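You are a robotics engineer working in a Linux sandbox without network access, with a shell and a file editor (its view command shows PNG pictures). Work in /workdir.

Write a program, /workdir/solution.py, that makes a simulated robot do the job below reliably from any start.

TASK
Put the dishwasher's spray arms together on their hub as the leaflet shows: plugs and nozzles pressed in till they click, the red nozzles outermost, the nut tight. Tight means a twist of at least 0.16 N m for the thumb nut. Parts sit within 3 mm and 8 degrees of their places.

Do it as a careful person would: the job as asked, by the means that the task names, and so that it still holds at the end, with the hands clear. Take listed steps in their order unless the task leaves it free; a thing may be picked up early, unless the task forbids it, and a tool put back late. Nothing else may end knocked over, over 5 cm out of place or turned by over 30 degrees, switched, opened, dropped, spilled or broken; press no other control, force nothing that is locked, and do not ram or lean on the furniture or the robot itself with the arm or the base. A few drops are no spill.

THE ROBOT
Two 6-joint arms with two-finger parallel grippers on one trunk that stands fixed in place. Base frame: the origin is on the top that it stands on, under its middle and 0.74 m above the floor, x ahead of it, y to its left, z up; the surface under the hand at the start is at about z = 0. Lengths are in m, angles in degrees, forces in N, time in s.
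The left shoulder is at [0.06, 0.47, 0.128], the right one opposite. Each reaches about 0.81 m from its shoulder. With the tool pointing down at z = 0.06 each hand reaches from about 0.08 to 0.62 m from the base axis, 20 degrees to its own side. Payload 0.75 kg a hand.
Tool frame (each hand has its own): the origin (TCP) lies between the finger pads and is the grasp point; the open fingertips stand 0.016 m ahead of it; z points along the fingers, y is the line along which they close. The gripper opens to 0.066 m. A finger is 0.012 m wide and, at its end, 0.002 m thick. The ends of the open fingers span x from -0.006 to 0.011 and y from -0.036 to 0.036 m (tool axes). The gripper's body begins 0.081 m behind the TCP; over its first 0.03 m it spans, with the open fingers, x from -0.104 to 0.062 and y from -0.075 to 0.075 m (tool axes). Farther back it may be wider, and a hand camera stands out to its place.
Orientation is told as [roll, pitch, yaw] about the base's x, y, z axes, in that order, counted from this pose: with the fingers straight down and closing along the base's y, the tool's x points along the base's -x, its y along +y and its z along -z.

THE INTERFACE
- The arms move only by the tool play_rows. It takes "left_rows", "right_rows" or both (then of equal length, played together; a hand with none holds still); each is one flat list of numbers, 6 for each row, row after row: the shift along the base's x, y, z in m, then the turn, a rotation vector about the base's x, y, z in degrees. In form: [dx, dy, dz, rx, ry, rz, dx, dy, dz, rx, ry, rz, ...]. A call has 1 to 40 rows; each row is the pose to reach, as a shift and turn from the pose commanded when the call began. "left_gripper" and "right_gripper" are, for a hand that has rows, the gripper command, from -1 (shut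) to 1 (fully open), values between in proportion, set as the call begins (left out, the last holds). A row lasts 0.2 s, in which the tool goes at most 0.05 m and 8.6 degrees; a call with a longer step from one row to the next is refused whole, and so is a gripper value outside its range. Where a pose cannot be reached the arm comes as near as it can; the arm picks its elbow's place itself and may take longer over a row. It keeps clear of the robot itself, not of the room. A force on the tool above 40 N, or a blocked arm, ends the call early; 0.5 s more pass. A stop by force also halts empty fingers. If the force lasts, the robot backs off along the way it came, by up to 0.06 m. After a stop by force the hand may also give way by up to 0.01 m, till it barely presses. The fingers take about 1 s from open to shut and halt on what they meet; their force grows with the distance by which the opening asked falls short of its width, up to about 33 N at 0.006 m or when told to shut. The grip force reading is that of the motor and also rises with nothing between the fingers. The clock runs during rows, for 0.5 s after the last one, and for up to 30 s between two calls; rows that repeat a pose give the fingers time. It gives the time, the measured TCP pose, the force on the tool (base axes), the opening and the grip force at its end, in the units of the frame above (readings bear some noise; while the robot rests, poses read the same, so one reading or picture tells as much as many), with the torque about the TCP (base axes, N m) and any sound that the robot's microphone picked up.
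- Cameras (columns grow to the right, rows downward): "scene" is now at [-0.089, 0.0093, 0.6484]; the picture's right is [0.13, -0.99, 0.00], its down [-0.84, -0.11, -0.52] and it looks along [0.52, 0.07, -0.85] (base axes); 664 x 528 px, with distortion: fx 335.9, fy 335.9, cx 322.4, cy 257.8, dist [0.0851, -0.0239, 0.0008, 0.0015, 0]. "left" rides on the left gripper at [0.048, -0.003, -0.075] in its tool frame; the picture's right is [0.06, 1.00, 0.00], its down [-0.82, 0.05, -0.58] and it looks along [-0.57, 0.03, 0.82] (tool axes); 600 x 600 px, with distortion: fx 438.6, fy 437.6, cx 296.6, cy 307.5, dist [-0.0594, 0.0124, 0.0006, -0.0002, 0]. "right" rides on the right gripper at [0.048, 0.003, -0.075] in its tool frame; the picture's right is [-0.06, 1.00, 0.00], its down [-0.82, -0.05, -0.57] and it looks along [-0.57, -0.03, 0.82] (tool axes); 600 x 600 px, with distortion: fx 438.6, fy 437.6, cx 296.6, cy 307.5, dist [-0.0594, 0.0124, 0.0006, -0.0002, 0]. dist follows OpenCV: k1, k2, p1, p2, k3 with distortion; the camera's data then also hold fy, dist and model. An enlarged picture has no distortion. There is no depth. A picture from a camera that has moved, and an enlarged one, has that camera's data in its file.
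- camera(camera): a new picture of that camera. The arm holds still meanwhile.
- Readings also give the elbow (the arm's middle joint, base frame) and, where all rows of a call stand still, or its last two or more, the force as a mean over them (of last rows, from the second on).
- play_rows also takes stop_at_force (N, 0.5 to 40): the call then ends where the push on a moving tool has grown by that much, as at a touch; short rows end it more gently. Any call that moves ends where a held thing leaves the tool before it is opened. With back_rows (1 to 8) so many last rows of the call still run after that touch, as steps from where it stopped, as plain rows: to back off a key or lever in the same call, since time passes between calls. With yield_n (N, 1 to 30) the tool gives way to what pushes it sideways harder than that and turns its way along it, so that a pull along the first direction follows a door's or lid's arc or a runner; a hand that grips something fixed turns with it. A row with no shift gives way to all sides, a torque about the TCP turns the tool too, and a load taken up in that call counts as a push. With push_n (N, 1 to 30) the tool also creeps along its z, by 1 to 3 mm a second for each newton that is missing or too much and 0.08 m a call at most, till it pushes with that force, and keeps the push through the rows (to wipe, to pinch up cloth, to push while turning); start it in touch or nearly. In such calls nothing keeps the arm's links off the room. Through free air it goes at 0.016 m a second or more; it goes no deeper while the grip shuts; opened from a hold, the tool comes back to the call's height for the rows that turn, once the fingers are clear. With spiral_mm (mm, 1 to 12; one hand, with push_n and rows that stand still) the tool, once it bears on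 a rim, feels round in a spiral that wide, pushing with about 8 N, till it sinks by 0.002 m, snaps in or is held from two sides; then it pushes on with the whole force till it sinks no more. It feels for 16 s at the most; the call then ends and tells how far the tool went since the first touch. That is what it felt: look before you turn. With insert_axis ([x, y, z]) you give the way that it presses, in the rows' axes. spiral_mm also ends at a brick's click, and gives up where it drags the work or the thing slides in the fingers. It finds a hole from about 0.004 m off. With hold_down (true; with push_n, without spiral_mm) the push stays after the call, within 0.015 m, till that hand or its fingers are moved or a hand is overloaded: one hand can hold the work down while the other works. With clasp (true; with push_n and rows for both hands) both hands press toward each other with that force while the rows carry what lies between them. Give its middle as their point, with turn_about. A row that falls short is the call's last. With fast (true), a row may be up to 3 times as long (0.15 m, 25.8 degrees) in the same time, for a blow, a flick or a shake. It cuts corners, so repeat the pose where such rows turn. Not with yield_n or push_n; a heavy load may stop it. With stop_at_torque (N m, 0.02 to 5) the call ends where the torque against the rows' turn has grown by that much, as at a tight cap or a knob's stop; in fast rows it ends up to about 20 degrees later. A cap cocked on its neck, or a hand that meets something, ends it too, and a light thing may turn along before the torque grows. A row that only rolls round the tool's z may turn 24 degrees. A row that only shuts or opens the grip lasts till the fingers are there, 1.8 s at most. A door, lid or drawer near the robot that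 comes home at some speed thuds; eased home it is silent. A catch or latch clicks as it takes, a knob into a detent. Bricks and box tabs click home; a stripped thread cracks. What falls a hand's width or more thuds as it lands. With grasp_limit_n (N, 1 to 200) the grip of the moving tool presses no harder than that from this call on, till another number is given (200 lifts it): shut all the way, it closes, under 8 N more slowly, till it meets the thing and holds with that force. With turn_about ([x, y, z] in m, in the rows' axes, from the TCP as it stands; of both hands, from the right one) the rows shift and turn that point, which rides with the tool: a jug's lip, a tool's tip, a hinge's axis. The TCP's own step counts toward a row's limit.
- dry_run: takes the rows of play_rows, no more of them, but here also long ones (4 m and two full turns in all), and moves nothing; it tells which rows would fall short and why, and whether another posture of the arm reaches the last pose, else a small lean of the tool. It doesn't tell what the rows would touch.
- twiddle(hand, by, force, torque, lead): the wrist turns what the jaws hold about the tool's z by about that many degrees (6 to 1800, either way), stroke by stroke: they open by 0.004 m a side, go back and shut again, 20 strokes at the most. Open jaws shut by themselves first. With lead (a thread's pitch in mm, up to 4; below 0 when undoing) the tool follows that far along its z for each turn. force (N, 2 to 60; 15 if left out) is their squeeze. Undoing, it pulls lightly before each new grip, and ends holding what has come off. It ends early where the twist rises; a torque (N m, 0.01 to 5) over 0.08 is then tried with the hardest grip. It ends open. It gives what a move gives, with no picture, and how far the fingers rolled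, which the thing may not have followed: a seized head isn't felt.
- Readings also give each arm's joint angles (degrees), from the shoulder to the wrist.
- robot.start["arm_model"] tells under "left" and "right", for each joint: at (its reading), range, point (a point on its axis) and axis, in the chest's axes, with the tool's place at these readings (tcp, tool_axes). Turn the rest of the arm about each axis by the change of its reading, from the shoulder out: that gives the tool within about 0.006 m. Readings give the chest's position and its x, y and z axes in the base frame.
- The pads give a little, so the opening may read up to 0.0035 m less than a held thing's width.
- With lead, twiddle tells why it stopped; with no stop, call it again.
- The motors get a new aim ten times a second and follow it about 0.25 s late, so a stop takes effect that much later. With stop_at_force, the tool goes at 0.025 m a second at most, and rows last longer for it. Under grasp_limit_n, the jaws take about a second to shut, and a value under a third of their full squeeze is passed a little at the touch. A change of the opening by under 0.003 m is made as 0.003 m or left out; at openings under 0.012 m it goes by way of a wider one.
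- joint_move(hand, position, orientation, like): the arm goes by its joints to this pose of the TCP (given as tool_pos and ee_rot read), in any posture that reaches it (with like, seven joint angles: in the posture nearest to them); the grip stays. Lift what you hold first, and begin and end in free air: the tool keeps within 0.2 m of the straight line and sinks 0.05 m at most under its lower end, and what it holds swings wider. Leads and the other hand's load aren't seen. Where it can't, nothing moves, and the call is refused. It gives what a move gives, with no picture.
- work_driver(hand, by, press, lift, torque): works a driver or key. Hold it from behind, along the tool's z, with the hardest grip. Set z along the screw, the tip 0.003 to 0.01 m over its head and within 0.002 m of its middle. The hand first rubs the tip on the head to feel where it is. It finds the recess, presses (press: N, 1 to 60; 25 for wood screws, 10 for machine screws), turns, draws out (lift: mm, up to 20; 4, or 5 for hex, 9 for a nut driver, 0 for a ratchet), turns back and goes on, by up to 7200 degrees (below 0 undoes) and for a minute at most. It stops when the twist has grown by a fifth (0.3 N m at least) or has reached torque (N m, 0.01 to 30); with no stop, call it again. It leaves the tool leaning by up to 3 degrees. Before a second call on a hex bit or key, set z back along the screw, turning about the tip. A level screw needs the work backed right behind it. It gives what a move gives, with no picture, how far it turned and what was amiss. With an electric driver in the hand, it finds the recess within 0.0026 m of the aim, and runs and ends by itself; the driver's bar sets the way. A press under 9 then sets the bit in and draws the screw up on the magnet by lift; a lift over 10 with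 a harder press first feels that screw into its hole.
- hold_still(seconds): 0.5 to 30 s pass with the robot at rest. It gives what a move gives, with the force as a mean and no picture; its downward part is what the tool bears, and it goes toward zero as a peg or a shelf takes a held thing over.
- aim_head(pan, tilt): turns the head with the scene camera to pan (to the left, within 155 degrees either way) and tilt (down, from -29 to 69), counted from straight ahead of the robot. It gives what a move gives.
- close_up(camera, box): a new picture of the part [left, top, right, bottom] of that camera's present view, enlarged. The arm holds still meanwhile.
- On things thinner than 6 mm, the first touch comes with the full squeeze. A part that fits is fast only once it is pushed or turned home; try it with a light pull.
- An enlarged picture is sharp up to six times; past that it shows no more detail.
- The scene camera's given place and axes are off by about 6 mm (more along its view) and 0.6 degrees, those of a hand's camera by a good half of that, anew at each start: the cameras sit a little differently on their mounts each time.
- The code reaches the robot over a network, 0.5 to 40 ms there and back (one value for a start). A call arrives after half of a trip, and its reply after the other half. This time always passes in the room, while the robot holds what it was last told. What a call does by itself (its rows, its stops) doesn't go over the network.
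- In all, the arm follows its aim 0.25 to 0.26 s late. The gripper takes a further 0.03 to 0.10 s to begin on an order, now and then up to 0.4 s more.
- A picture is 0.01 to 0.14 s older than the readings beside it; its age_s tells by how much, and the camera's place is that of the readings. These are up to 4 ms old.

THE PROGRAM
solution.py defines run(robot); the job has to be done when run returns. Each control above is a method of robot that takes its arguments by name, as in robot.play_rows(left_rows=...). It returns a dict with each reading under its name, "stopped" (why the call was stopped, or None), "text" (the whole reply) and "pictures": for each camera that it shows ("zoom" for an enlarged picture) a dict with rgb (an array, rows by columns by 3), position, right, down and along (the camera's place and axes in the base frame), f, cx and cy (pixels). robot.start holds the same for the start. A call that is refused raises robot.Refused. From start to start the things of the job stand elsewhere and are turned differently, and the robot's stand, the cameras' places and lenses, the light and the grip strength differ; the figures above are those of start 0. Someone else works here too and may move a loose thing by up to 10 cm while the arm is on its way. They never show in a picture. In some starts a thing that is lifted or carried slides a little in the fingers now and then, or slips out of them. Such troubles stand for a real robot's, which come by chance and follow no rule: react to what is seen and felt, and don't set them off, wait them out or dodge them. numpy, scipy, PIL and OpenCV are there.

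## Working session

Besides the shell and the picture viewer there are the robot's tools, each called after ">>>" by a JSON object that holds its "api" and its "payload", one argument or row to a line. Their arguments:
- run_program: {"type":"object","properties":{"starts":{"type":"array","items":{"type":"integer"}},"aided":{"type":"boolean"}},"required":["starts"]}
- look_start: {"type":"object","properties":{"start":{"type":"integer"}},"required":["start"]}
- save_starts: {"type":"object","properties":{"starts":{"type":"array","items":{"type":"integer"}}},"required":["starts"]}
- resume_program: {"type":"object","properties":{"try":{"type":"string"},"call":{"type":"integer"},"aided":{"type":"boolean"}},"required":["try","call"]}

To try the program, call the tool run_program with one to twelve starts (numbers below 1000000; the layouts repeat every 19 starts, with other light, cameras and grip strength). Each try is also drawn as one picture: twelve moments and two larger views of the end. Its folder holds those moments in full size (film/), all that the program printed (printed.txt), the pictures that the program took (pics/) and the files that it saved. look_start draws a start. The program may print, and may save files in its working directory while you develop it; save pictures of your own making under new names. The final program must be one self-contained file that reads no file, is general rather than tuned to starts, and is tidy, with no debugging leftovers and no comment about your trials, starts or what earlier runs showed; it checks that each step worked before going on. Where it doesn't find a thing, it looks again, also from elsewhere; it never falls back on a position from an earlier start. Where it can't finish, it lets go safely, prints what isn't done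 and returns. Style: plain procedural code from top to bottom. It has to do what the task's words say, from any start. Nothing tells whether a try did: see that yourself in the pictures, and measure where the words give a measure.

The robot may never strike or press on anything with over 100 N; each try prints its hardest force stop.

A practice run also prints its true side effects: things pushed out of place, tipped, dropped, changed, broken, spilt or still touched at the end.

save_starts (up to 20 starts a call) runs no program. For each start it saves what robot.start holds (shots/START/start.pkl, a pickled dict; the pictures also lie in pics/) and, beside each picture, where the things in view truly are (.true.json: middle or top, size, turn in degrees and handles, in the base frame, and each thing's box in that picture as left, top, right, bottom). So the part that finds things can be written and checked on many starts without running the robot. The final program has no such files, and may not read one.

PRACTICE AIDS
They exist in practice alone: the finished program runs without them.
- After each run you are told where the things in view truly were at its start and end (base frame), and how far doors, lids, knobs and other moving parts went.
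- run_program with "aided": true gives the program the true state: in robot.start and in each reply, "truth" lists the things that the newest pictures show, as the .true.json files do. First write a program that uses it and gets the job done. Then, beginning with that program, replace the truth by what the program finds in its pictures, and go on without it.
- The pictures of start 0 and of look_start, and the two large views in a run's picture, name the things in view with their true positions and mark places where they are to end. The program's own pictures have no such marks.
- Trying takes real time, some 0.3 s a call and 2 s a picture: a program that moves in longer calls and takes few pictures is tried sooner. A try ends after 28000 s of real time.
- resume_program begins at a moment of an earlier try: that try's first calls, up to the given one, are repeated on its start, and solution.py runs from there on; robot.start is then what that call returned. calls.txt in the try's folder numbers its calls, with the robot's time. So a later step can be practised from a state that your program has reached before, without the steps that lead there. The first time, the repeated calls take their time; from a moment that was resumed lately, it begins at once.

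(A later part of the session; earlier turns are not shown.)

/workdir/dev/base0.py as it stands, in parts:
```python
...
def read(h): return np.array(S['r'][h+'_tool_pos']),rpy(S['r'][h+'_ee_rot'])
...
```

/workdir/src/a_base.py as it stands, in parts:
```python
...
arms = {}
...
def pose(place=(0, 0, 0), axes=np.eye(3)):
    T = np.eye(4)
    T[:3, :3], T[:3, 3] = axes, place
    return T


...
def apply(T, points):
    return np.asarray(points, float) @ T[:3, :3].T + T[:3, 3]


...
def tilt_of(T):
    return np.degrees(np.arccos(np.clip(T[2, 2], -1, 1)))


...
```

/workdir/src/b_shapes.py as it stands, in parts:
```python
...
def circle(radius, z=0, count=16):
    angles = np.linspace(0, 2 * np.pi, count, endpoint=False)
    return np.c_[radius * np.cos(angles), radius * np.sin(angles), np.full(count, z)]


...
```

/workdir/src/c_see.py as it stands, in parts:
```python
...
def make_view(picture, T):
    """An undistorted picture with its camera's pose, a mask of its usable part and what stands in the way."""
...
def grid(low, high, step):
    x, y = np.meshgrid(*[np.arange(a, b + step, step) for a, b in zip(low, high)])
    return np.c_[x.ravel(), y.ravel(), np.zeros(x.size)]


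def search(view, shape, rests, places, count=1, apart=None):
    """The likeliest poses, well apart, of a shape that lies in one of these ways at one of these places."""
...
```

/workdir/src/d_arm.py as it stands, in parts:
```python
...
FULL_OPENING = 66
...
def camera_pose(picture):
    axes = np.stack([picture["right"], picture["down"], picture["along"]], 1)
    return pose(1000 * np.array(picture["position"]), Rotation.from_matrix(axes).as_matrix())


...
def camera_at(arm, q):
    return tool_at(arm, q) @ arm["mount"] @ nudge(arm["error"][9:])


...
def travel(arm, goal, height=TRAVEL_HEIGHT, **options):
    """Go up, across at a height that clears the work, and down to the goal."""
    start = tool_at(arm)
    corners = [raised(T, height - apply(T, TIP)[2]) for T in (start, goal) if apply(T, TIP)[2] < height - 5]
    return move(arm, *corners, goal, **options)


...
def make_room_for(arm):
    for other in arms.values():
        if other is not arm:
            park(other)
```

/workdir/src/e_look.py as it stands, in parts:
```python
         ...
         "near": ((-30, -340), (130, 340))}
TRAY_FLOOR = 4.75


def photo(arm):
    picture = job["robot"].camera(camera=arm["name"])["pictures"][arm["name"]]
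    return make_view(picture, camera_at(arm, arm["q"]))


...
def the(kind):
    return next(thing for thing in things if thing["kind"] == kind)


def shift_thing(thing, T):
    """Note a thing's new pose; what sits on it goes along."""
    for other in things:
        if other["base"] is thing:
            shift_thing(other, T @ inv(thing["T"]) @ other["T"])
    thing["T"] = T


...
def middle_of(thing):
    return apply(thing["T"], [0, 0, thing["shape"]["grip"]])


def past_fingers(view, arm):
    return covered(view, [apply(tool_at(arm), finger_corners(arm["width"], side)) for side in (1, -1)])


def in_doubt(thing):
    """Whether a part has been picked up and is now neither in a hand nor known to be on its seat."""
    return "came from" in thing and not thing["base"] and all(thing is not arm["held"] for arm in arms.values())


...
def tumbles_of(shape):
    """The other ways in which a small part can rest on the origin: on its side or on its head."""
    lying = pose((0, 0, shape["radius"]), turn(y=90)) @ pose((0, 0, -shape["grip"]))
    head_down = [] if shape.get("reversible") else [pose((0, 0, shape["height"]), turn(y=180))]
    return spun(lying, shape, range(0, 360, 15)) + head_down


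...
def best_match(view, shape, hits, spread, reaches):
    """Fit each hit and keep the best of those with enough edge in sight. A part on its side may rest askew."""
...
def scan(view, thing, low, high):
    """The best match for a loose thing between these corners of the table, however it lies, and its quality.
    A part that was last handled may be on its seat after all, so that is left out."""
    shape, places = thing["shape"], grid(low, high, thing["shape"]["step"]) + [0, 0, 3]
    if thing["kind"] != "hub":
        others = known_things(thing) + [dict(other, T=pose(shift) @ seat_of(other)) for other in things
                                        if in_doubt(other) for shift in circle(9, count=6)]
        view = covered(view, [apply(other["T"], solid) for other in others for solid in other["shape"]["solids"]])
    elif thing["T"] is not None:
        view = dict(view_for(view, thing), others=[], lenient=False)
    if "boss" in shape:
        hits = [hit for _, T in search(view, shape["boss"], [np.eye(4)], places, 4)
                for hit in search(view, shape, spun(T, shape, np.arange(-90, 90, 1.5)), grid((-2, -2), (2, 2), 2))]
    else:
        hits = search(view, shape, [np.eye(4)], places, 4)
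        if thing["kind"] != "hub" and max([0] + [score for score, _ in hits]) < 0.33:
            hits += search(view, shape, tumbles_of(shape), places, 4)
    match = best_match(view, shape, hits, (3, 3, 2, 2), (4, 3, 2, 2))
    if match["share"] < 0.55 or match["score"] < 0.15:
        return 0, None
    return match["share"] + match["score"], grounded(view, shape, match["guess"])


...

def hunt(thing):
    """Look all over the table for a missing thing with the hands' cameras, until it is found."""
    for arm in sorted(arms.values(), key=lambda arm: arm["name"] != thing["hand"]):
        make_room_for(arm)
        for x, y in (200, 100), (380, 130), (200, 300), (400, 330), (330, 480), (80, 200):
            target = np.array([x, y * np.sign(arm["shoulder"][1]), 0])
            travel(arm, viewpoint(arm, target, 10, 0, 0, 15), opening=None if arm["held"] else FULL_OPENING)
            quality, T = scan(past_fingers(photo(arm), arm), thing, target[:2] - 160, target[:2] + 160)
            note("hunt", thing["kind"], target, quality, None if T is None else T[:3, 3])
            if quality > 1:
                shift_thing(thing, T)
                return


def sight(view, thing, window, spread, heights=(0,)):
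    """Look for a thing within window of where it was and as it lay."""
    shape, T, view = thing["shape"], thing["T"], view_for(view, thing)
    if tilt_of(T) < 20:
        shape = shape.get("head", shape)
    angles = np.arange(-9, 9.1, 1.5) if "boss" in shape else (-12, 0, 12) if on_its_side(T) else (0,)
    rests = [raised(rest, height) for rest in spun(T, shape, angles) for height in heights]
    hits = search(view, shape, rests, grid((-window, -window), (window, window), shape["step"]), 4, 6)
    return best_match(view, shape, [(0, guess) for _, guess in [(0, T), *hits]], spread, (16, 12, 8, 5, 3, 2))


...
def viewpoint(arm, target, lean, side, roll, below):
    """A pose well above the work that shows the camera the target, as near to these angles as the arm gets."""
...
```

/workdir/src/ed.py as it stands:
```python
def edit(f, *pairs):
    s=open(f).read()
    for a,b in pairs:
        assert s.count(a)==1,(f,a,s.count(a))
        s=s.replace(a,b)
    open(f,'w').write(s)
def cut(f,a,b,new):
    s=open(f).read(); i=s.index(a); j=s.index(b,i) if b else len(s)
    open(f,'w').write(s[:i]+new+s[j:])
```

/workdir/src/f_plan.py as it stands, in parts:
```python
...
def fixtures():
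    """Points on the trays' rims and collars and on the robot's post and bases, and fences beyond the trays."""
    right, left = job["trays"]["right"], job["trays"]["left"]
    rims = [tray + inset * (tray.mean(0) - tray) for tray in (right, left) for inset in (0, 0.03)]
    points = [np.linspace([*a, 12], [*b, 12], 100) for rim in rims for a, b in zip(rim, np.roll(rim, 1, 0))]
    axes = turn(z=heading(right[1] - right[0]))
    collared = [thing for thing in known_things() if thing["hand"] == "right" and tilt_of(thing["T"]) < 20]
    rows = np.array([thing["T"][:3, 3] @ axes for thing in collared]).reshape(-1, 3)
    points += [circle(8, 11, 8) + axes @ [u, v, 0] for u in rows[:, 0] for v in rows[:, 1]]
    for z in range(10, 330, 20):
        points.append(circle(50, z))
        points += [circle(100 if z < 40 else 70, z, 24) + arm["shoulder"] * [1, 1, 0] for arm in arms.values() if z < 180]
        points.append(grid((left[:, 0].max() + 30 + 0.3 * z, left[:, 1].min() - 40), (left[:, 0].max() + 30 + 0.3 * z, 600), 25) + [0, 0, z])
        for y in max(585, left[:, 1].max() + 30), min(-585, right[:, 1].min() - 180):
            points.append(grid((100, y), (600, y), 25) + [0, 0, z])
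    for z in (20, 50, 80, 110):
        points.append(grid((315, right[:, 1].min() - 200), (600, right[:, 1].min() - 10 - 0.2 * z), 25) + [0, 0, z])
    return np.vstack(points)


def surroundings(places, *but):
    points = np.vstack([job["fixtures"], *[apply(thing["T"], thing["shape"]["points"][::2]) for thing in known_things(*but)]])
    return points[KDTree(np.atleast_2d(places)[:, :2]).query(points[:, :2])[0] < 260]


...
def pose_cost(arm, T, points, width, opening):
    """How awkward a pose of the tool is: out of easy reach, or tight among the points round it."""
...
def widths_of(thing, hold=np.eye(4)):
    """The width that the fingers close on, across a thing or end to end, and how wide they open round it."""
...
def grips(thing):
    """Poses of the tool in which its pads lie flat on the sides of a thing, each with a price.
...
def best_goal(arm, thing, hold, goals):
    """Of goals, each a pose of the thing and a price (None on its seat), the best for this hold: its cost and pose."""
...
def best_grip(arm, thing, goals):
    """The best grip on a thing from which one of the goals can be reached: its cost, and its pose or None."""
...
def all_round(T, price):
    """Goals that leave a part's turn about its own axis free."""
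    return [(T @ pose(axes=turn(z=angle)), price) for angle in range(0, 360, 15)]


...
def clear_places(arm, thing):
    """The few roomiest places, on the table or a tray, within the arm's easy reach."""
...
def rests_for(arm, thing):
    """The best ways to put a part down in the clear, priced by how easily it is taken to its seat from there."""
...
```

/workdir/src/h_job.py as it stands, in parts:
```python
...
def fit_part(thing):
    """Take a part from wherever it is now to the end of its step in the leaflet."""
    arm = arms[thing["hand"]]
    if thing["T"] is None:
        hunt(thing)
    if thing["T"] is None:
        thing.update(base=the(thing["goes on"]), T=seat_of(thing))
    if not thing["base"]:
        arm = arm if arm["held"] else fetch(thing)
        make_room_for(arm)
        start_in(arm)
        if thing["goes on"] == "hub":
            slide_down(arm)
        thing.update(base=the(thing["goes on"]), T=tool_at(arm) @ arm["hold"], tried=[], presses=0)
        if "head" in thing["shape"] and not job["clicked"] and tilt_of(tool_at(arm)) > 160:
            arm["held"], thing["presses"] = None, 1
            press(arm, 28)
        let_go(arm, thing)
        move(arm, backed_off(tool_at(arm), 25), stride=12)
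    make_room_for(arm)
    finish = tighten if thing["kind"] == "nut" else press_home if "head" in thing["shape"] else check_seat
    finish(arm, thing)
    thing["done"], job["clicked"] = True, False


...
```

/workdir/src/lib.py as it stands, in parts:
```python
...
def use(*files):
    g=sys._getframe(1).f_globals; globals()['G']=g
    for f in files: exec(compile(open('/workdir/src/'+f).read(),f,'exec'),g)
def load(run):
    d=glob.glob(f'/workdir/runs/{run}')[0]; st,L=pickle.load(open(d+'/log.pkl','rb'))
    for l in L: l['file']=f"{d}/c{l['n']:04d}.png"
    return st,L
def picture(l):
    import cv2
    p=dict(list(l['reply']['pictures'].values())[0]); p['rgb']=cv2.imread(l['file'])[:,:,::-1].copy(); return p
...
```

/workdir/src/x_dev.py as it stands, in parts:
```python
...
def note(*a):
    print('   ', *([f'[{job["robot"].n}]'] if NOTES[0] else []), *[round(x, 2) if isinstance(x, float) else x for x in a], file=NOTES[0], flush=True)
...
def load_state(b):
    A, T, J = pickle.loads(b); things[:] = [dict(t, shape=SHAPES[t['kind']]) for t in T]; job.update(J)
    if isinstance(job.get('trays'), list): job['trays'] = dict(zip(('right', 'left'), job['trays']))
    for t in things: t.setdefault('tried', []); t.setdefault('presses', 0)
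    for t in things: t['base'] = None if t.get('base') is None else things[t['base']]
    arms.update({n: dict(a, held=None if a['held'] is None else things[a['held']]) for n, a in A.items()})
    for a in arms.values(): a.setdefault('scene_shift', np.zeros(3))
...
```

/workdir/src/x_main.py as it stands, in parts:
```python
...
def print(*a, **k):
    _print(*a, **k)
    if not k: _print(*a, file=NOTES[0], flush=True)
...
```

```bash
cd /workdir/runs; for s in 101 103 104; do echo "=== $s"; awk '/TEST DROP/{f=1} f' 036_start$s/notes.txt | grep -v -E "survey (white|red|nut|spacer|narrow|hub)|settle|hold |lined|stage|width" | tail -28 | cut -c1-170; done; cat ../src/v.py | head -30; ls 036_start101 | head -5; ls 036_start101 | tail -8
```

```text
=== 101
    [171] hunt wide arm [200. 300.   0.] 0.84 [320.11 297.91   4.75]
    [173] hunt wide arm [400. 330.   0.] 0.86 [320.8  297.47   4.75]
    [175] hunt wide arm [330. 480.   0.] 0 None
Trying again, as the left hand cannot get a view of the work.
    [175] == trouble: call 175 t 318.0
    [181] survey plug 1.3 [ 423.58 -287.7    21.75] 0.0
    [181] survey plug 1.27 [ 437.05 -366.98   21.75] 0.0
    [181] survey wide arm 0
    [183] hunt wide arm [200. 100.   0.] 0 None
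    [185] hunt wide arm [380. 130.   0.] 0 None
    [187] hunt wide arm [200. 300.   0.] 0.83 [320.11 297.92   4.75]
    [189] hunt wide arm [400. 330.   0.] 0.85 [320.8  297.39   4.75]
    [191] hunt wide arm [330. 480.   0.] 0 None
Trying again, as the left hand cannot get a view of the work.
    [191] == trouble: call 191 t 343.5
    [197] survey plug 1.31 [ 423.58 -287.7    21.75] 0.0
    [197] survey plug 1.27 [ 437.05 -366.98   21.75] 0.0
    [197] survey wide arm 0
    [199] hunt wide arm [200. 100.   0.] 0 None
    [201] hunt wide arm [380. 130.   0.] 0 None
    [203] hunt wide arm [200. 300.   0.] 0.85 [320.11 297.92   4.75]
    [205] hunt wide arm [400. 330.   0.] 0.85 [320.81 297.39   4.75]
    [207] hunt wide arm [330. 480.   0.] 0 None
Trying again, as the left hand cannot get a view of the work.
    [207] == trouble: call 207 t 369.0
Giving up: the tries are used up.
Not fitted: wide arm, plug, plug, spacer, narrow arm, nut, white nozzle, white nozzle, white nozzle, white nozzle, red nozzle, red nozzle
calls 208 sim 371.6 real 462
=== 103
    [175] grip plug right 31.58 (np.float64(0.0), array([-82.9 ,  35.11,  76.24,  -1.23,  68.23, -79.32]))
    [177] spot plug [-0.08 -0.56 -1.54] [0.02 0.43 0.  ] 0.43 47
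Trying again, as the plug is not where it was.
    [177] == trouble: call 177 t 346.7
    [183] turn wide arm 0.0 0.34
    [183] survey plug 1.25 [ 432.56 -378.95   21.75] 0.0
    [183] survey plug 1.38 [122.99  26.12  17.  ] 0.0
    [183] grip plug right 35.58 (np.float64(0.0), array([-82.9 ,  35.11,  76.24,  -1.23,  68.23, -79.32]))
    [185] spot plug [ 2.7  -0.87 -5.57] [ 0.07 -0.18  0.  ] 0.47 52
Trying again, as the plug is not where it was.
    [185] == trouble: call 185 t 364.1
    [191] turn wide arm 0.0 0.34
    [191] survey plug 1.26 [ 432.56 -378.95   21.75] 0.0
    [191] survey plug 1.38 [122.99  26.12  17.  ] 0.0
    [191] grip plug right 39.58 (np.float64(0.0), array([-82.9 ,  35.11,  76.24,  -1.23,  68.23, -79.32]))
    [193] spot plug [-0.07 -0.57 -2.19] [0.1  0.47 0.  ] 0.45 50
Trying again, as the plug is not where it was.
    [193] == trouble: call 193 t 381.8
    [199] turn wide arm 0.0 0.34
    [199] survey plug 1.25 [ 432.56 -378.95   21.75] 0.0
    [199] survey plug 1.38 [122.99  26.12  17.  ] 0.0
    [199] grip plug right 43.58 (np.float64(0.0), array([-82.9 ,  35.11,  76.24,  -1.23,  68.23, -79.32]))
    [201] spot plug [-0.01 -0.42 -1.95] [0.07 0.44 0.  ] 0.41 46
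Trying again, as the plug is not where it was.
    [201] == trouble: call 201 t 399.4
Giving up: the tries are used up.
Not fitted: plug, plug, spacer, narrow arm, nut, white nozzle, white nozzle, white nozzle, white nozzle, red nozzle, red nozzle
calls 202 sim 405.9 real 470
=== 104
    [196] == trouble: call 196 t 356.2
    [202] turn wide arm 0.0 0.35
    [202] survey plug 1.19 [ 350.29 -316.12   21.75] 0.0
    [202] grip plug right 1.18 (np.float64(11.999999999999972), array([-24.97,  13.59, 111.96,  -7.15,  64.94, -10.78]))
    [204] spot plug [-0.97 -1.49  0.84] [-0.09 -0.09 -0.  ] 0.38 39
Trying again, as the plug is not where it was.
    [204] == trouble: call 204 t 367.5
    [210] turn wide arm 0.0 0.34
    [210] survey plug 1.18 [ 350.29 -316.12   21.75] 0.0
    [210] grip plug right 1.2 (np.float64(11.999999999999972), array([-28.76,  13.43, 112.21,  -1.22,  64.65,  12.43]))
    [212] spot plug [-1.08 -0.77 -0.37] [ 0.04 -0.06  0.  ] 0.36 37
Trying again, as the plug is not where it was.
    [212] == trouble: call 212 t 379.6
    [218] turn wide arm 0.0 0.34
    [218] survey plug 1.17 [ 350.29 -316.12   21.75] 0.0
    [218] grip plug right 1.21 (np.float64(0.0), array([-27.03,   6.09, 121.89,  -4.74,  50.69,  60.95]))
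    [220] spot plug [-1.73 -2.64  0.08] [-0.22 -0.12 -0.  ] 0.35 39
Trying again, as the plug is not where it was.
    [220] == trouble: call 220 t 393.3
    [226] turn wide arm 0.0 0.35
    [226] survey plug 1.18 [ 350.29 -316.12   21.75] 0.0
    [226] grip plug right 1.44 (np.float64(11.999999999999972), array([-21.46,  12.06, 114.29, -12.83,  62.18, -34.18]))
    [228] spot plug [-1.52 -0.16 -0.17] [ 0.14 -0.12  0.  ] 0.42 44
Trying again, as the plug is not where it was.
    [228] == trouble: call 228 t 406.5
Giving up: the tries are used up.
Not fitted: plug, spacer, narrow arm, nut, white nozzle, white nozzle, white nozzle, white nozzle, red nozzle, red nozzle
calls 229 sim 409.9 real 488
"""v.py run n [n...]: pictures with the known things drawn in"""
import sys; sys.path.insert(0,'/workdir/src')
from lib import *
use('a_base.py','b_shapes.py','c_see.py','d_arm.py','e_look.py','f_plan.py','g_hands.py','h_job.py','x_dev.py')
ims=[]; plain='-p' in sys.argv
for a in sys.argv[1:]:
    if a=='-p': continue
    if 'start' in a: st,L=load(a); P=[l for l in L if l['state']]; n0=L[0]['n']; continue
    l=P[int(a)] if int(a)<0 else [l for l in P if l['n']>=int(a)][0]; load_state(l['state']); p=picture(l); c=l['kw']['camera']
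    if c=='scene': v=make_view(p,camera_pose(p)); items=[(t['shape'],t['T']) for t in known_things()]
    else:
        arm=arms[c]; v=make_view(p,camera_at(arm,arm['q']))
        if arm['held']: arm['held']['T']=tool_at(arm)@arm['hold']
        items=[(t['shape'],t['T']) for t in known_things() if norm(middle_of(t)-tool_at(arm)[:3,3])<330 and apply(inv(v['T']),middle_of(t))[2]>20]
    im=overlay(v,[] if plain else items); cv2.putText(im,f"{l['n']}",(4,20),0,0.6,(0,255,255),1); ims.append(im)
mont(ims,min(3,len(ims)),600)
c0005.png
c0006.png
c0007.png
c0008.png
c0009.png
cp_0207.pkl
film
film.png
log.pkl
notes.txt
pics
printed.txt
solution.py
```

```bash
cd /workdir/src; python3 v.py -p 036_start101 171 173 179 036_start103 177 183 036_start104 204
```

```text
(no output)
```

View /tmp/a.png

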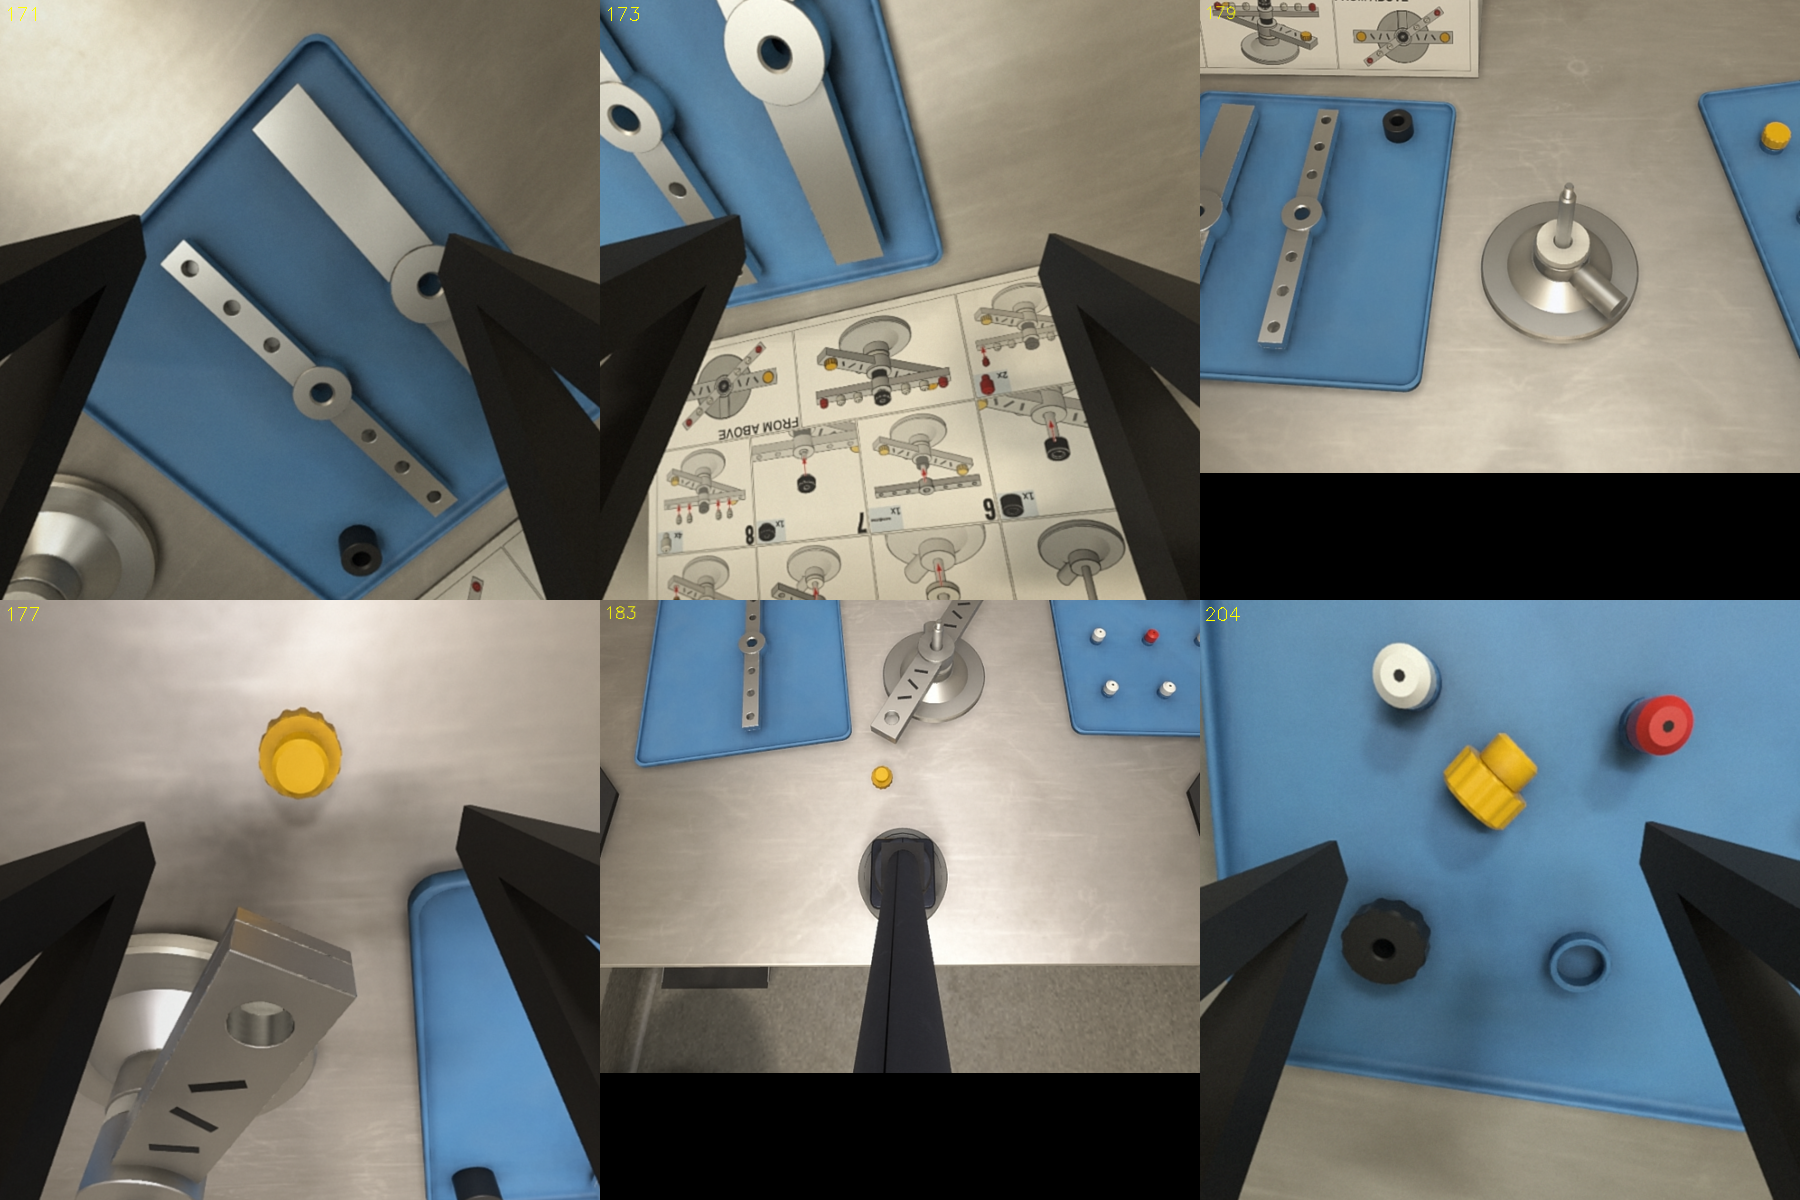

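```bash
cd /workdir/runs; echo "=== 109"; awk '/TEST DROP nut/{f=1} f' 036_start109/notes.txt | grep -v -E "survey (white|red|spacer|narrow|hub)|settle|hold |lined|stage|width|turn " | head -30 | cut -c1-200; echo; grep -h "Trying again" 02[5-9]_*/notes.txt 03[0-5]_*/notes.txt | sed 's/[0-9.]\+/N/g' | cut -c1-110 | sort | uniq -c | sort -rn | head -30; cat ../src/lib.py
```

```text
=== 109
TEST DROP nut 0.31 [ 380. -340.  184.]
    [345] ['heard: thud']
Trying again, as the nut slipped out of the fingers.
    [346] == trouble: call 346 t 692.0
    [353] survey nut 1.08 [ 1.91 30.65 16.4 ] 90.0
    [353] grip nut right inf None
    [353] grip nut left inf None
    [353] rests [ 0.02  0.04 10.   10.   10.   10.   10.   10.   10.   10.   10.   10.  ]
    [353] rests [10. 10. 10. 10. 10. 10. 10. 10. 10. 10. 10. 10.]
    [353] grip nut right inf None
    [353] grip nut left inf None
    [353] rests [ 0.02  0.04 10.   10.   10.   10.   10.   10.   10.   10.   10.   10.  ]
    [353] rests [10. 10. 10. 10. 10. 10. 10. 10. 10. 10. 10. 10.]
    [353] grip nut right inf None
    [353] grip nut left inf None
    [353] rests [ 0.02  0.04 10.   10.   10.   10.   10.   10.   10.   10.   10.   10.  ]
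    [353] rests [10. 10. 10. 10. 10. 10. 10. 10. 10. 10. 10. 10.]
Trying again, as there is no way to take the nut as it lies.
    [353] == trouble: call 353 t 695.5
    [358] survey nut 1.1 [ 1.91 30.65 16.4 ] 90.0
    [358] grip nut right inf None
    [358] grip nut left inf None
    [358] rests [ 0.02  0.04 10.   10.   10.   10.   10.   10.   10.   10.   10.   10.  ]
    [358] rests [10. 10. 10. 10. 10. 10. 10. 10. 10. 10. 10. 10.]
    [358] grip nut right inf None
    [358] grip nut left inf None
    [358] rests [ 0.02  0.04 10.   10.   10.   10.   10.   10.   10.   10.   10.   10.  ]
    [358] rests [10. 10. 10. 10. 10. 10. 10. 10. 10. 10. 10. 10.]
    [358] grip nut right inf None
    [358] grip nut left inf None

     46 Trying again, as the left arm did not get to where it was sentN
     41 Trying again, as the narrow arm is not where it wasN
     19 Trying again, as there is no way to take the red nozzle as it liesN
     15 Trying again, as the right arm was stopped: stopped in row N (right hand): the force on the tool passed its li
     11 Trying again, as the right arm did not get to where it was sentN
     11 Trying again, as the red nozzle is not on its seatN
      9 Trying again, as the red nozzle is not where it wasN
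      8 Trying again, as there is no way to put the ring in place as it is heldN
      8 Trying again, as there is no way to put the red nozzle in place as it is heldN
      8 Trying again, as the wide arm hangs on the spindleN
      8 Trying again, as the hub is not where it wasN
      7 Trying again, as the red nozzle did not click homeN
      3 Trying again, as the wide arm is not where it wasN
      3 Trying again, as the wide arm cannot be made out between the fingersN
      3 Trying again, as the red nozzle does not go onto its seatN
      2 Trying again, as the white nozzle cannot be made out between the fingersN
      2 Trying again, as the spacer hangs on the spindleN
      1 Trying again, as there is no way to look past the white nozzle as it is heldN
      1 Trying again, as the white nozzle did not click homeN
      1 Trying again, as the spacer is not where it wasN
      1 Trying again, as the right arm was stopped: stopped in row N (right hand): the held thing left the tool; the c
      1 Trying again, as the red nozzle could not be lined upN
      1 Trying again, as the nut is not where it wasN
      1 Trying again, as the nut does not go onto its seatN
      1 Trying again, as the left hand's views do not agreeN
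      1 Trying again, as something is in the right hand's wayN
import glob,pickle,sys,os
def use(*files):
    g=sys._getframe(1).f_globals; globals()['G']=g
    for f in files: exec(compile(open('/workdir/src/'+f).read(),f,'exec'),g)
def load(run):
    d=glob.glob(f'/workdir/runs/{run}')[0]; st,L=pickle.load(open(d+'/log.pkl','rb'))
    for l in L: l['file']=f"{d}/c{l['n']:04d}.png"
    return st,L
def picture(l):
    import cv2
    p=dict(list(l['reply']['pictures'].values())[0]); p['rgb']=cv2.imread(l['file'])[:,:,::-1].copy(); return p
sys.path.append('/workdir/dev')
from mont import mont
def overlay(view,items,scale=1,crop=None):
    import cv2,numpy as np
    g=G
    im=cv2.resize(view['rgb'][:,:,::-1],None,fx=scale,fy=scale,interpolation=cv2.INTER_CUBIC); allu=[]
    for it in items:
        P,U,N=g['outline'](view,*it); ok=g['sample'](view['free'],U)>0
        if not ok.any(): continue
        o,s=g['edges_across'](view,U[ok],N[ok],2); good=((s>0)&(abs(o)<1.2)).any(1); allu.append(U[ok])
        for u,k in zip(U[ok],good): cv2.circle(im,tuple(int(v) for v in np.round(((u+.5)*scale-.5)*16)),16,(0,255,0) if k else (255,0,255),-1,cv2.LINE_AA,4)
    if crop and allu:
        u=np.vstack(allu)*scale; c=(u.min(0)+u.max(0))/2; h=(u.max(0)-u.min(0)).max()/2*crop
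        im=im[int(max(0,c[1]-h)):int(c[1]+h),int(max(0,c[0]-h)):int(c[0]+h)]
    return im
NAME={'spray arm hub':'hub','bearing ring':'ring','wide wash arm':'wide arm','spacer bush':'spacer','narrow rinse arm':'narrow arm','flush plug':'plug','white nozzle':'white nozzle','red nozzle':'red nozzle','thumb nut':'nut'}
def fit_dims(build,d,sig,V,spread,rounds=(6,4,3,2,2,2),minshare=0.45):
    import numpy as np
    from scipy.spatial import cKDTree
    g=G; d=np.array(d,float)+1e-3; d0=d.copy(); n=len(d); V=[[v,T] for v,T in V]
    for reach in rounds:
        sh=build(d); shs=[build(d+1e-3*e) for e in np.eye(n)]; H=np.diag(1/np.square(sig)); b=H@(d0-d); shares=[]
        for it in V:
            v=it[0]; f=g['fit'](v,sh,it[1],spread,reaches=(reach+2,reach,2)); T=it[1]=f['T']; shares.append(f['share'])
            if f['share']<minshare: continue
            P,U,N=g['outline'](v,sh,T); ok=g['sample'](v['free'],U)>0; P,U,N=P[ok],U[ok],N[ok]; J=[]
            for s in shs:
                P2,U2,_=g['outline'](v,s,T); dist,j=cKDTree(P2).query(P); J.append(((U2[j]-U)*N).sum(1)/1e-3*(dist<0.01))
            for e in np.eye(6): J.append(((g['project'](v,g['apply'](T@g['nudge'](e*1e-3),P))-U)*N).sum(1)/1e-3)
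            J=np.array(J).T; o,s=g['edges_across'](v,U,N,reach); w=max(reach/2.5,.7); votes=s*np.exp(-.5*(o/w)**2); k=votes.argmax(1); r=np.arange(len(k))
            W=J.T*votes[r,k]; A=W@J; A[n:,n:]+=np.diag(1/np.square(spread)); c=W@o[r,k]; K=A[:n,n:]@np.linalg.inv(A[n:,n:])
            H=H+A[:n,:n]-K@A[n:,:n]; b=b+c[:n]-K@c[n:]
        d=d+np.linalg.solve(H,b)*1.3; print(d,'share',np.mean(shares).round(2))
    print('sd',np.sqrt(np.diag(np.linalg.inv(H))))
    return d,V
def tracks(run):
    """(name, commanded joint path, q before, q after, log entry) for each play_rows call"""
    import numpy as np
    from scipy.spatial.transform import Rotation
    g=G; st,L=load(run); A=pickle.loads([l for l in L if l['state']][0]['state'])[0]; aim={}; out=[]; prev=st
    for l in L:
        r=l['reply']
        if l['call']=='joint_move': aim[l['kw']['hand']]=g['pose'](1000*np.array(l['kw']['position']),Rotation.from_euler('xyz',l['kw']['orientation'],degrees=True).as_matrix()@g['DOWN'])
        if l['call']=='play_rows':
            for n in A:
                if n+'_rows' in l['kw']:
                    R=np.reshape(l['kw'][n+'_rows'],(-1,6)); Ts=[aim[n]]+[g['pose'](aim[n][:3,3]+1000*x[:3],g['turn'](*x[3:])@aim[n][:3,:3]) for x in R]
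                    out.append((n,np.array([g['inverse'](A[n],T) for T in Ts]),g['inverse'](A[n],g['read_pose'](prev,n)),g['inverse'](A[n],g['read_pose'](r,n)),l,A[n]))
                    aim[n]=g['read_pose'](r,n) if r['stopped'] else Ts[-1]
        if 'left_tool_pos' in r: prev=r
    return out
```

```bash
cd /workdir/src; cat > t44.py <<'EOF'
import sys; sys.path.insert(0,'/workdir/src')
from lib import *
use('a_base.py','b_shapes.py','c_see.py','d_arm.py','e_look.py','f_plan.py','g_hands.py','h_job.py','x_dev.py')
import time
def test(run,ns,kind,where):
    st,L=load(run); P={l['n']:l for l in L if l['state']}
    last=P[max(k for k in P if k<=max(ns)+3)]
    for n in ns:
        l=P[n]; load_state(l['state']); p=picture(l); c=l['kw']['camera']
        thing=[t for t in things if t['kind']==kind and not t['done']][0]; shape=thing['shape']
        if c=='scene': v=make_view(p,camera_pose(p))
        else: v=past_fingers(make_view(p,camera_at(arms[c],arms[c]['q'])),arms[c])
        places=grid(np.array(where)-40,np.array(where)+40,shape['step'])+[0,0,3]
        for name,rests in ('up',[np.eye(4)]),('side',tumbles_of(shape)[:24]),('head',tumbles_of(shape)[24:]):
            t0=time.time(); hits=search(v,shape,rests,places,4); m=best_match(v,shape,hits,(3,3,2,2),(4,3,2,2))
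            print(run,n,c,name,round(m['share'],2),round(m['score'],2),m.get('count'),None if 'T' not in m else apply(m['T'],[0,0,shape['grip']]),round(time.time()-t0,1))
test('036_start103',[177,181,183],'plug',(121,27))
test('036_start104',[201,204],'plug',(350,-314))
test('036_start109',[352],'nut',(384,-261))
EOF
python3 t44.py
```

```text
036_start103 177 right up 0.47 0.41 52 [122.36  30.73  16.23] 0.0
036_start103 177 right side 0.22 0.16 29 [123.5   25.49  18.36] 0.1
036_start103 177 right head 0.84 0.5 125 [126.15  30.45   5.54] 0.0
036_start103 181 scene up 0.86 0.53 97 [123.23  25.88  17.05] 0.0
036_start103 181 scene side 0.53 0.17 71 [118.92  25.43  16.24] 0.1
036_start103 181 scene head 0.77 0.48 116 [127.07  26.34   5.18] 0.0
036_start103 183 scene up 0.88 0.54 100 [123.22  26.    17.29] 0.0
036_start103 183 scene side 0.61 0.18 82 [120.99  25.31  12.47] 0.1
036_start103 183 scene head 0.77 0.51 117 [127.16  26.53   5.44] 0.0
036_start104 201 scene up 0.76 0.43 94 [ 351.26 -316.95   19.75] 0.0
036_start104 201 scene side 0.94 0.43 148 [ 357.07 -321.03   12.79] 0.1
036_start104 201 scene head 0.64 0.28 102 [ 355.84 -320.24    9.13] 0.0
036_start104 204 right up 0.35 0.34 36 [ 349.16 -319.72   20.59] 0.0
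036_start104 204 right side 0.78 0.32 121 [ 352.67 -320.82   18.74] 0.1
036_start104 204 right head 0.4 0.19 57 [ 355.39 -319.54    7.55] 0.0
036_start109 352 scene up 0.73 0.28 79 [ 382.04 -263.49   15.15] 0.0
036_start109 352 scene side 0.72 0.26 87 [ 382.83 -264.75   20.78] 0.1
036_start109 352 scene head 0.6 0.23 85 [ 386.37 -266.21   10.36] 0.0
```

```bash
cd /workdir/src; python3 - <<'EOF'
from ed import *
cut('e_look.py','def hunt(thing):','def sight(view','''def hunt(thing):
    """Look for a thing with the hands' cameras: where it is thought to be, and then all over the table."""
    sides = (1, -1) if thing["hand"] == "left" else (-1, 1)
    places = [(x, side * y) for side in sides for x, y in HUNTING_PLACES]
    for x, y in places if thing["T"] is None else [middle_of(thing)[:2], *places]:
        arm = arms["left" if y > 0 else "right"]
        try:
            goal = viewpoint(arm, np.array([x, y, 0]), 10, 0, 0, 15)
        except Trouble:
            continue
        make_room_for(arm)
        travel(arm, goal, opening=None if arm["held"] else FULL_OPENING)
        quality, T = scan(past_fingers(photo(arm), arm), thing, (x - 160, y - 160), (x + 160, y + 160))
        note("hunt", thing["kind"], x, y, quality, *(() if T is None else (T[:3, 3], tilt_of(T))))
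        if quality > 1:
            shift_thing(thing, T)
            return
    if in_doubt(thing):
        thing["T"] = None


''')
edit('e_look.py',('TRAY_FLOOR = 4.75\n','HUNTING_PLACES = [(200, 100), (380, 130), (200, 300), (400, 330), (330, 480), (80, 200)]\nTRAY_FLOOR = 4.75\n'),
 ('''        if thing["kind"] != "hub" and max([0] + [score for score, _ in hits]) < 0.33:''','''        if thing["tried"] or thing["kind"] != "hub" and max([0] + [score for score, _ in hits]) < 0.33:'''),
 ('''    shape, places = thing["shape"], grid(low, high, thing["shape"]["step"]) + [0, 0, 3]
''','''    shape, places = thing["shape"], grid(low, high, thing["shape"]["step"]) + [0, 0, 3]
    places = places[(places[:, 0] > POST_RADIUS) | (np.abs(places[:, 1]) > POST_RADIUS)]
'''),('TRAY_FLOOR = 4.75\n','TRAY_FLOOR = 4.75\nPOST_RADIUS = 50\n'))
edit('f_plan.py',('circle(50, z)','circle(POST_RADIUS, z)'))
edit('h_job.py',('''    if thing["T"] is None:
        hunt(thing)
    if thing["T"] is None:
        thing.update''','''    if thing["T"] is None or thing["tried"] and not thing["base"] and not arm["held"]:
        hunt(thing)
    if thing["T"] is None:
        thing.update'''))
EOF
cat > t45.py <<'EOF'
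import sys; sys.path.insert(0,'/workdir/src')
from lib import *
use('a_base.py','b_shapes.py','c_see.py','d_arm.py','e_look.py','f_plan.py','g_hands.py','h_job.py','x_dev.py')
import time
clears_own_base=lambda *a: True
load_state(open(sorted(glob.glob('/workdir/runs/036_start109/cp_*'))[-1],'rb').read())
nut=the('nut'); arm=arms['right']
for place in (384,-261),(300,-330),(250,-150):
  for name,T0 in [(f'side{k*30}',tumbles_of(nut['shape'])[2*k]) for k in range(12)]+[('head',tumbles_of(nut['shape'])[24])]:
    nut['T']=pose((*place,4.75))@T0
    if name=='side0': rests=rests_for(arm,nut); print([round(r[1],1) for r in rests[::24]])
    cost,grip=best_grip(arm,nut,rests)
    goal=None if grip is None else best_goal(arm,nut,inv(grip)@nut['T'],rests)[1]
    print(place,name,round(cost,1),None if grip is None else (round(180-tilt_of(grip)),round(tilt_of(goal)),round(180-tilt_of(goal@inv(inv(grip)@nut['T'])))))
EOF
python3 t45.py
```

```text
[np.float64(0.0), np.float64(0.0), 10.0, 10.0, 10.0, 10.0, 10.0, 10.0, 10.0, 10.0, 10.0, 10.0]
(384, -261) side0 11.7 (0, 90, 0)
(384, -261) side30 11.9 (12, 90, 3)
(384, -261) side60 12.2 (12, 90, 3)
(384, -261) side90 10.7 (0, 90, 0)
(384, -261) side120 13.0 (12, 90, 3)
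(384, -261) side150 11.7 (0, 90, 0)
(384, -261) side180 11.7 (0, 90, 0)
(384, -261) side210 11.9 (12, 90, 3)
(384, -261) side240 12.2 (12, 90, 3)
(384, -261) side270 10.7 (0, 90, 0)
(384, -261) side300 13.0 (12, 90, 3)
(384, -261) side330 11.7 (0, 90, 0)
(384, -261) head inf None
[np.float64(0.0), np.float64(0.0), 10.0, 10.0, 10.0, 10.0, 10.0, 10.0, 10.0, 10.0, 10.0, 10.0]
(300, -330) side0 11.7 (0, 90, 0)
(300, -330) side30 10.1 (0, 90, 0)
(300, -330) side60 10.4 (0, 90, 0)
(300, -330) side90 10.7 (0, 90, 0)
(300, -330) side120 11.1 (0, 90, 0)
(300, -330) side150 10.8 (0, 90, 0)
(300, -330) side180 11.7 (0, 90, 0)
(300, -330) side210 10.1 (0, 90, 0)
(300, -330) side240 10.4 (0, 90, 0)
(300, -330) side270 10.7 (0, 90, 0)
(300, -330) side300 11.1 (0, 90, 0)
(300, -330) side330 10.8 (0, 90, 0)
(300, -330) head inf None
[np.float64(0.0), np.float64(0.0), 10.0, 10.0, 10.0, 10.0, 10.0, 10.0, 10.0, 10.0, 10.0, 10.0]
(250, -150) side0 14.6 (27, 90, 24)
(250, -150) side30 14.5 (27, 90, 13)
(250, -150) side60 13.9 (24, 90, 24)
(250, -150) side90 14.1 (24, 90, 24)
(250, -150) side120 14.7 (27, 90, 24)
(250, -150) side150 13.0 (12, 90, 3)
(250, -150) side180 14.5 (27, 90, 24)
(250, -150) side210 14.5 (27, 90, 13)
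(250, -150) side240 13.9 (24, 90, 24)
(250, -150) side270 13.9 (24, 90, 24)
(250, -150) side300 14.5 (27, 90, 24)
(250, -150) side330 13.0 (12, 90, 3)
(250, -150) head inf None
```

```bash
cd /workdir/src; cat > t46.py <<'EOF'
import sys; sys.path.insert(0,'/workdir/src')
from lib import *
use('a_base.py','b_shapes.py','c_see.py','d_arm.py','e_look.py','f_plan.py','g_hands.py','h_job.py','x_dev.py')
clears_own_base=lambda *a: True
load_state(open(sorted(glob.glob('/workdir/runs/036_start109/cp_*'))[-1],'rb').read())
arm=arms['right']
for kind in 'nut','spacer','ring':
  nut=dict(the(kind),base=None,tried=[]); 
  pl=list(clear_places(arm,nut)); print(kind,np.array(pl).tolist())
  rests=[g for p in pl[:3] for g in all_round(pose(p),0)]
  for k in range(0,12,2):
    nut['T']=pose(pl[0])@tumbles_of(nut['shape'])[2*k]
    points=surroundings(middle_of(nut),nut,the(kind)); out=[]
    for price,T in grips(nut):
        hold=inv(T)@nut['T']
        if abs(hold[1,2])>0.7 or abs(hold[2,2])<0.5: continue
        c=price+pose_cost(arm,T,points,*widths_of(nut,hold))
        if c<100:
            c2,g=best_goal(arm,nut,hold,rests)
            if g is not None: out.append((round(c+c2,1),round(c,1),round(c2,1),round(180-tilt_of(T)),round(180-tilt_of(g@inv(hold)))))
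    print(' ',k*30,[tuple(map(float,o)) for o in sorted(out)[:3]])
EOF
python3 t46.py
```

```text
nut [[190.0, -180.0, 0.0], [310.0, -180.0, 0.0], [390.0, -350.0, 4.75], [390.0, -430.0, 4.75], [380.0, -200.0, 0.0], [310.0, -350.0, 4.75]]
  0 [(33.9, 32.4, 1.5, 54.0, 36.0), (54.6, 22.3, 32.2, 45.0, 46.0), (62.0, 60.6, 1.4, 55.0, 36.0)]
  60 []
  120 [(42.3, 40.8, 1.5, 54.0, 36.0), (52.7, 17.7, 35.0, 45.0, 46.0), (78.2, 37.3, 40.8, 44.0, 46.0)]
  180 [(13.4, 11.9, 1.5, 54.0, 36.0), (39.2, 6.9, 32.2, 45.0, 46.0), (45.1, 4.3, 40.8, 44.0, 46.0)]
  240 []
  300 [(47.5, 28.6, 18.9, 49.0, 46.0), (62.6, 21.7, 40.8, 44.0, 46.0), (66.4, 64.9, 1.5, 54.0, 36.0)]
spacer [[190.0, -180.0, 0.0], [310.0, -180.0, 0.0], [390.0, -350.0, 4.75], [390.0, -430.0, 4.75], [380.0, -200.0, 0.0], [310.0, -350.0, 4.75]]
  0 [(31.9, 30.1, 1.8, 54.0, 36.0), (58.1, 56.5, 1.6, 55.0, 36.0), (69.7, 20.6, 49.1, 45.0, 46.0)]
  60 []
  120 [(42.7, 40.8, 1.8, 54.0, 36.0), (67.7, 15.4, 52.3, 45.0, 46.0), (99.0, 37.3, 61.7, 44.0, 46.0)]
  180 [(11.4, 9.6, 1.8, 54.0, 36.0), (48.7, 47.2, 1.6, 55.0, 36.0), (52.4, 20.9, 31.5, 49.0, 46.0)]
  240 []
  300 [(59.7, 25.2, 34.5, 49.0, 46.0), (68.4, 66.6, 1.8, 54.0, 36.0), (68.5, 66.3, 2.2, 55.0, 36.0)]
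ring [[190.0, -180.0, 0.0], [310.0, -180.0, 0.0], [390.0, -350.0, 4.75], [390.0, -430.0, 4.75], [380.0, -200.0, 0.0]]
  0 [(52.6, 36.3, 16.3, 55.0, 36.0), (55.3, 36.8, 18.6, 54.0, 36.0), (113.8, 17.4, 96.4, 45.0, 46.0)]
  60 [(336.6, 51.3, 285.2, 37.0, 55.0)]
  120 [(59.4, 40.8, 18.6, 54.0, 36.0), (61.7, 41.3, 20.5, 55.0, 36.0), (109.8, 11.8, 98.1, 45.0, 46.0)]
  180 [(26.5, 8.0, 18.6, 54.0, 36.0), (39.7, 23.4, 16.3, 55.0, 36.0), (100.9, 4.5, 96.4, 45.0, 46.0)]
  240 []
  300 [(62.8, 44.2, 18.6, 54.0, 36.0), (74.4, 53.9, 20.5, 55.0, 36.0), (103.0, 4.9, 98.2, 44.0, 46.0)]
```

```bash
cd /workdir/src; cat > t47.py <<'EOF'
import glob,re,numpy as np
for d in sorted(glob.glob('/workdir/runs/0[23]*_start*')):
    try: txt=open(d+'/notes.txt').read()
    except: continue
    if 'TEST' in txt or d.split('/')[-1]<'020': continue
    blocks=txt.split('Trying again, as ')
    def sv(b): return [(m[0],float(m[1]),float(m[2])) for m in re.findall(r'survey ([a-z ]+?) [\d.]+ \[ *(-?[\d.]+) +(-?[\d.]+)',b)]
    first=sv(blocks[0])
    if not first: continue
    seen=set()
    for b in blocks[1:]:
        why=b.split('\n')[0]
        if 'not where' not in why or why in seen: continue
        seen.add(why); now=sv(b)
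        for k,x,y in now:
            dd=min([np.hypot(x-a,y-c) for kk,a,c in first if kk==k] or [0])
            if dd>20 and k in why: print(d.split('/')[-1],why,k,(x,y),round(dd),'nearest',min([(round(np.hypot(x-a,y-c)),kk) for kk,a,c in now if (a,c)!=(x,y)] or [0])); break
EOF
python3 t47.py; ls ../runs | awk -F_ '$1>="020" && $1<"036"' | wc -l
```

```text
026_start0 the hub is not where it was. hub (240.5, 5.02) 131 nearest (155, 'white nozzle')
026_start1 the red nozzle is not where it was. red nozzle (398.76, 44.21) 346 nearest 0
026_start11 the narrow arm is not where it was. narrow arm (319.17, 144.05) 68 nearest (181, 'hub')
026_start11 the hub is not where it was. hub (285.71, -34.16) 106 nearest (253, 'white nozzle')
026_start3 the hub is not where it was. hub (243.52, 35.16) 161 nearest (209, 'ring')
026_start7 the hub is not where it was. hub (255.57, -34.16) 164 nearest (154, 'white nozzle')
026_start8 the hub is not where it was. hub (207.35, -16.07) 207 nearest (161, 'ring')
029_start5 the spacer is not where it was. spacer (381.72, 236.35) 78 nearest (50, 'narrow arm')
034_start19 the hub is not where it was. hub (258.58, 134.62) 62 nearest (150, 'ring')
034_start21 the narrow arm is not where it was. narrow arm (342.64, 228.27) 80 nearest (274, 'hub')
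034_start32 the hub is not where it was. hub (150.09, -13.06) 162 nearest (215, 'white nozzle')
034_start36 the hub is not where it was. hub (358.04, -4.02) 55 nearest (208, 'ring')
035_start19 the narrow arm is not where it was. narrow arm (327.43, 451.19) 91 nearest (463, 'hub')
035_start34 the nut is not where it was. nut (462.49, -251.81) 68 nearest (121, 'red nozzle')
65
```

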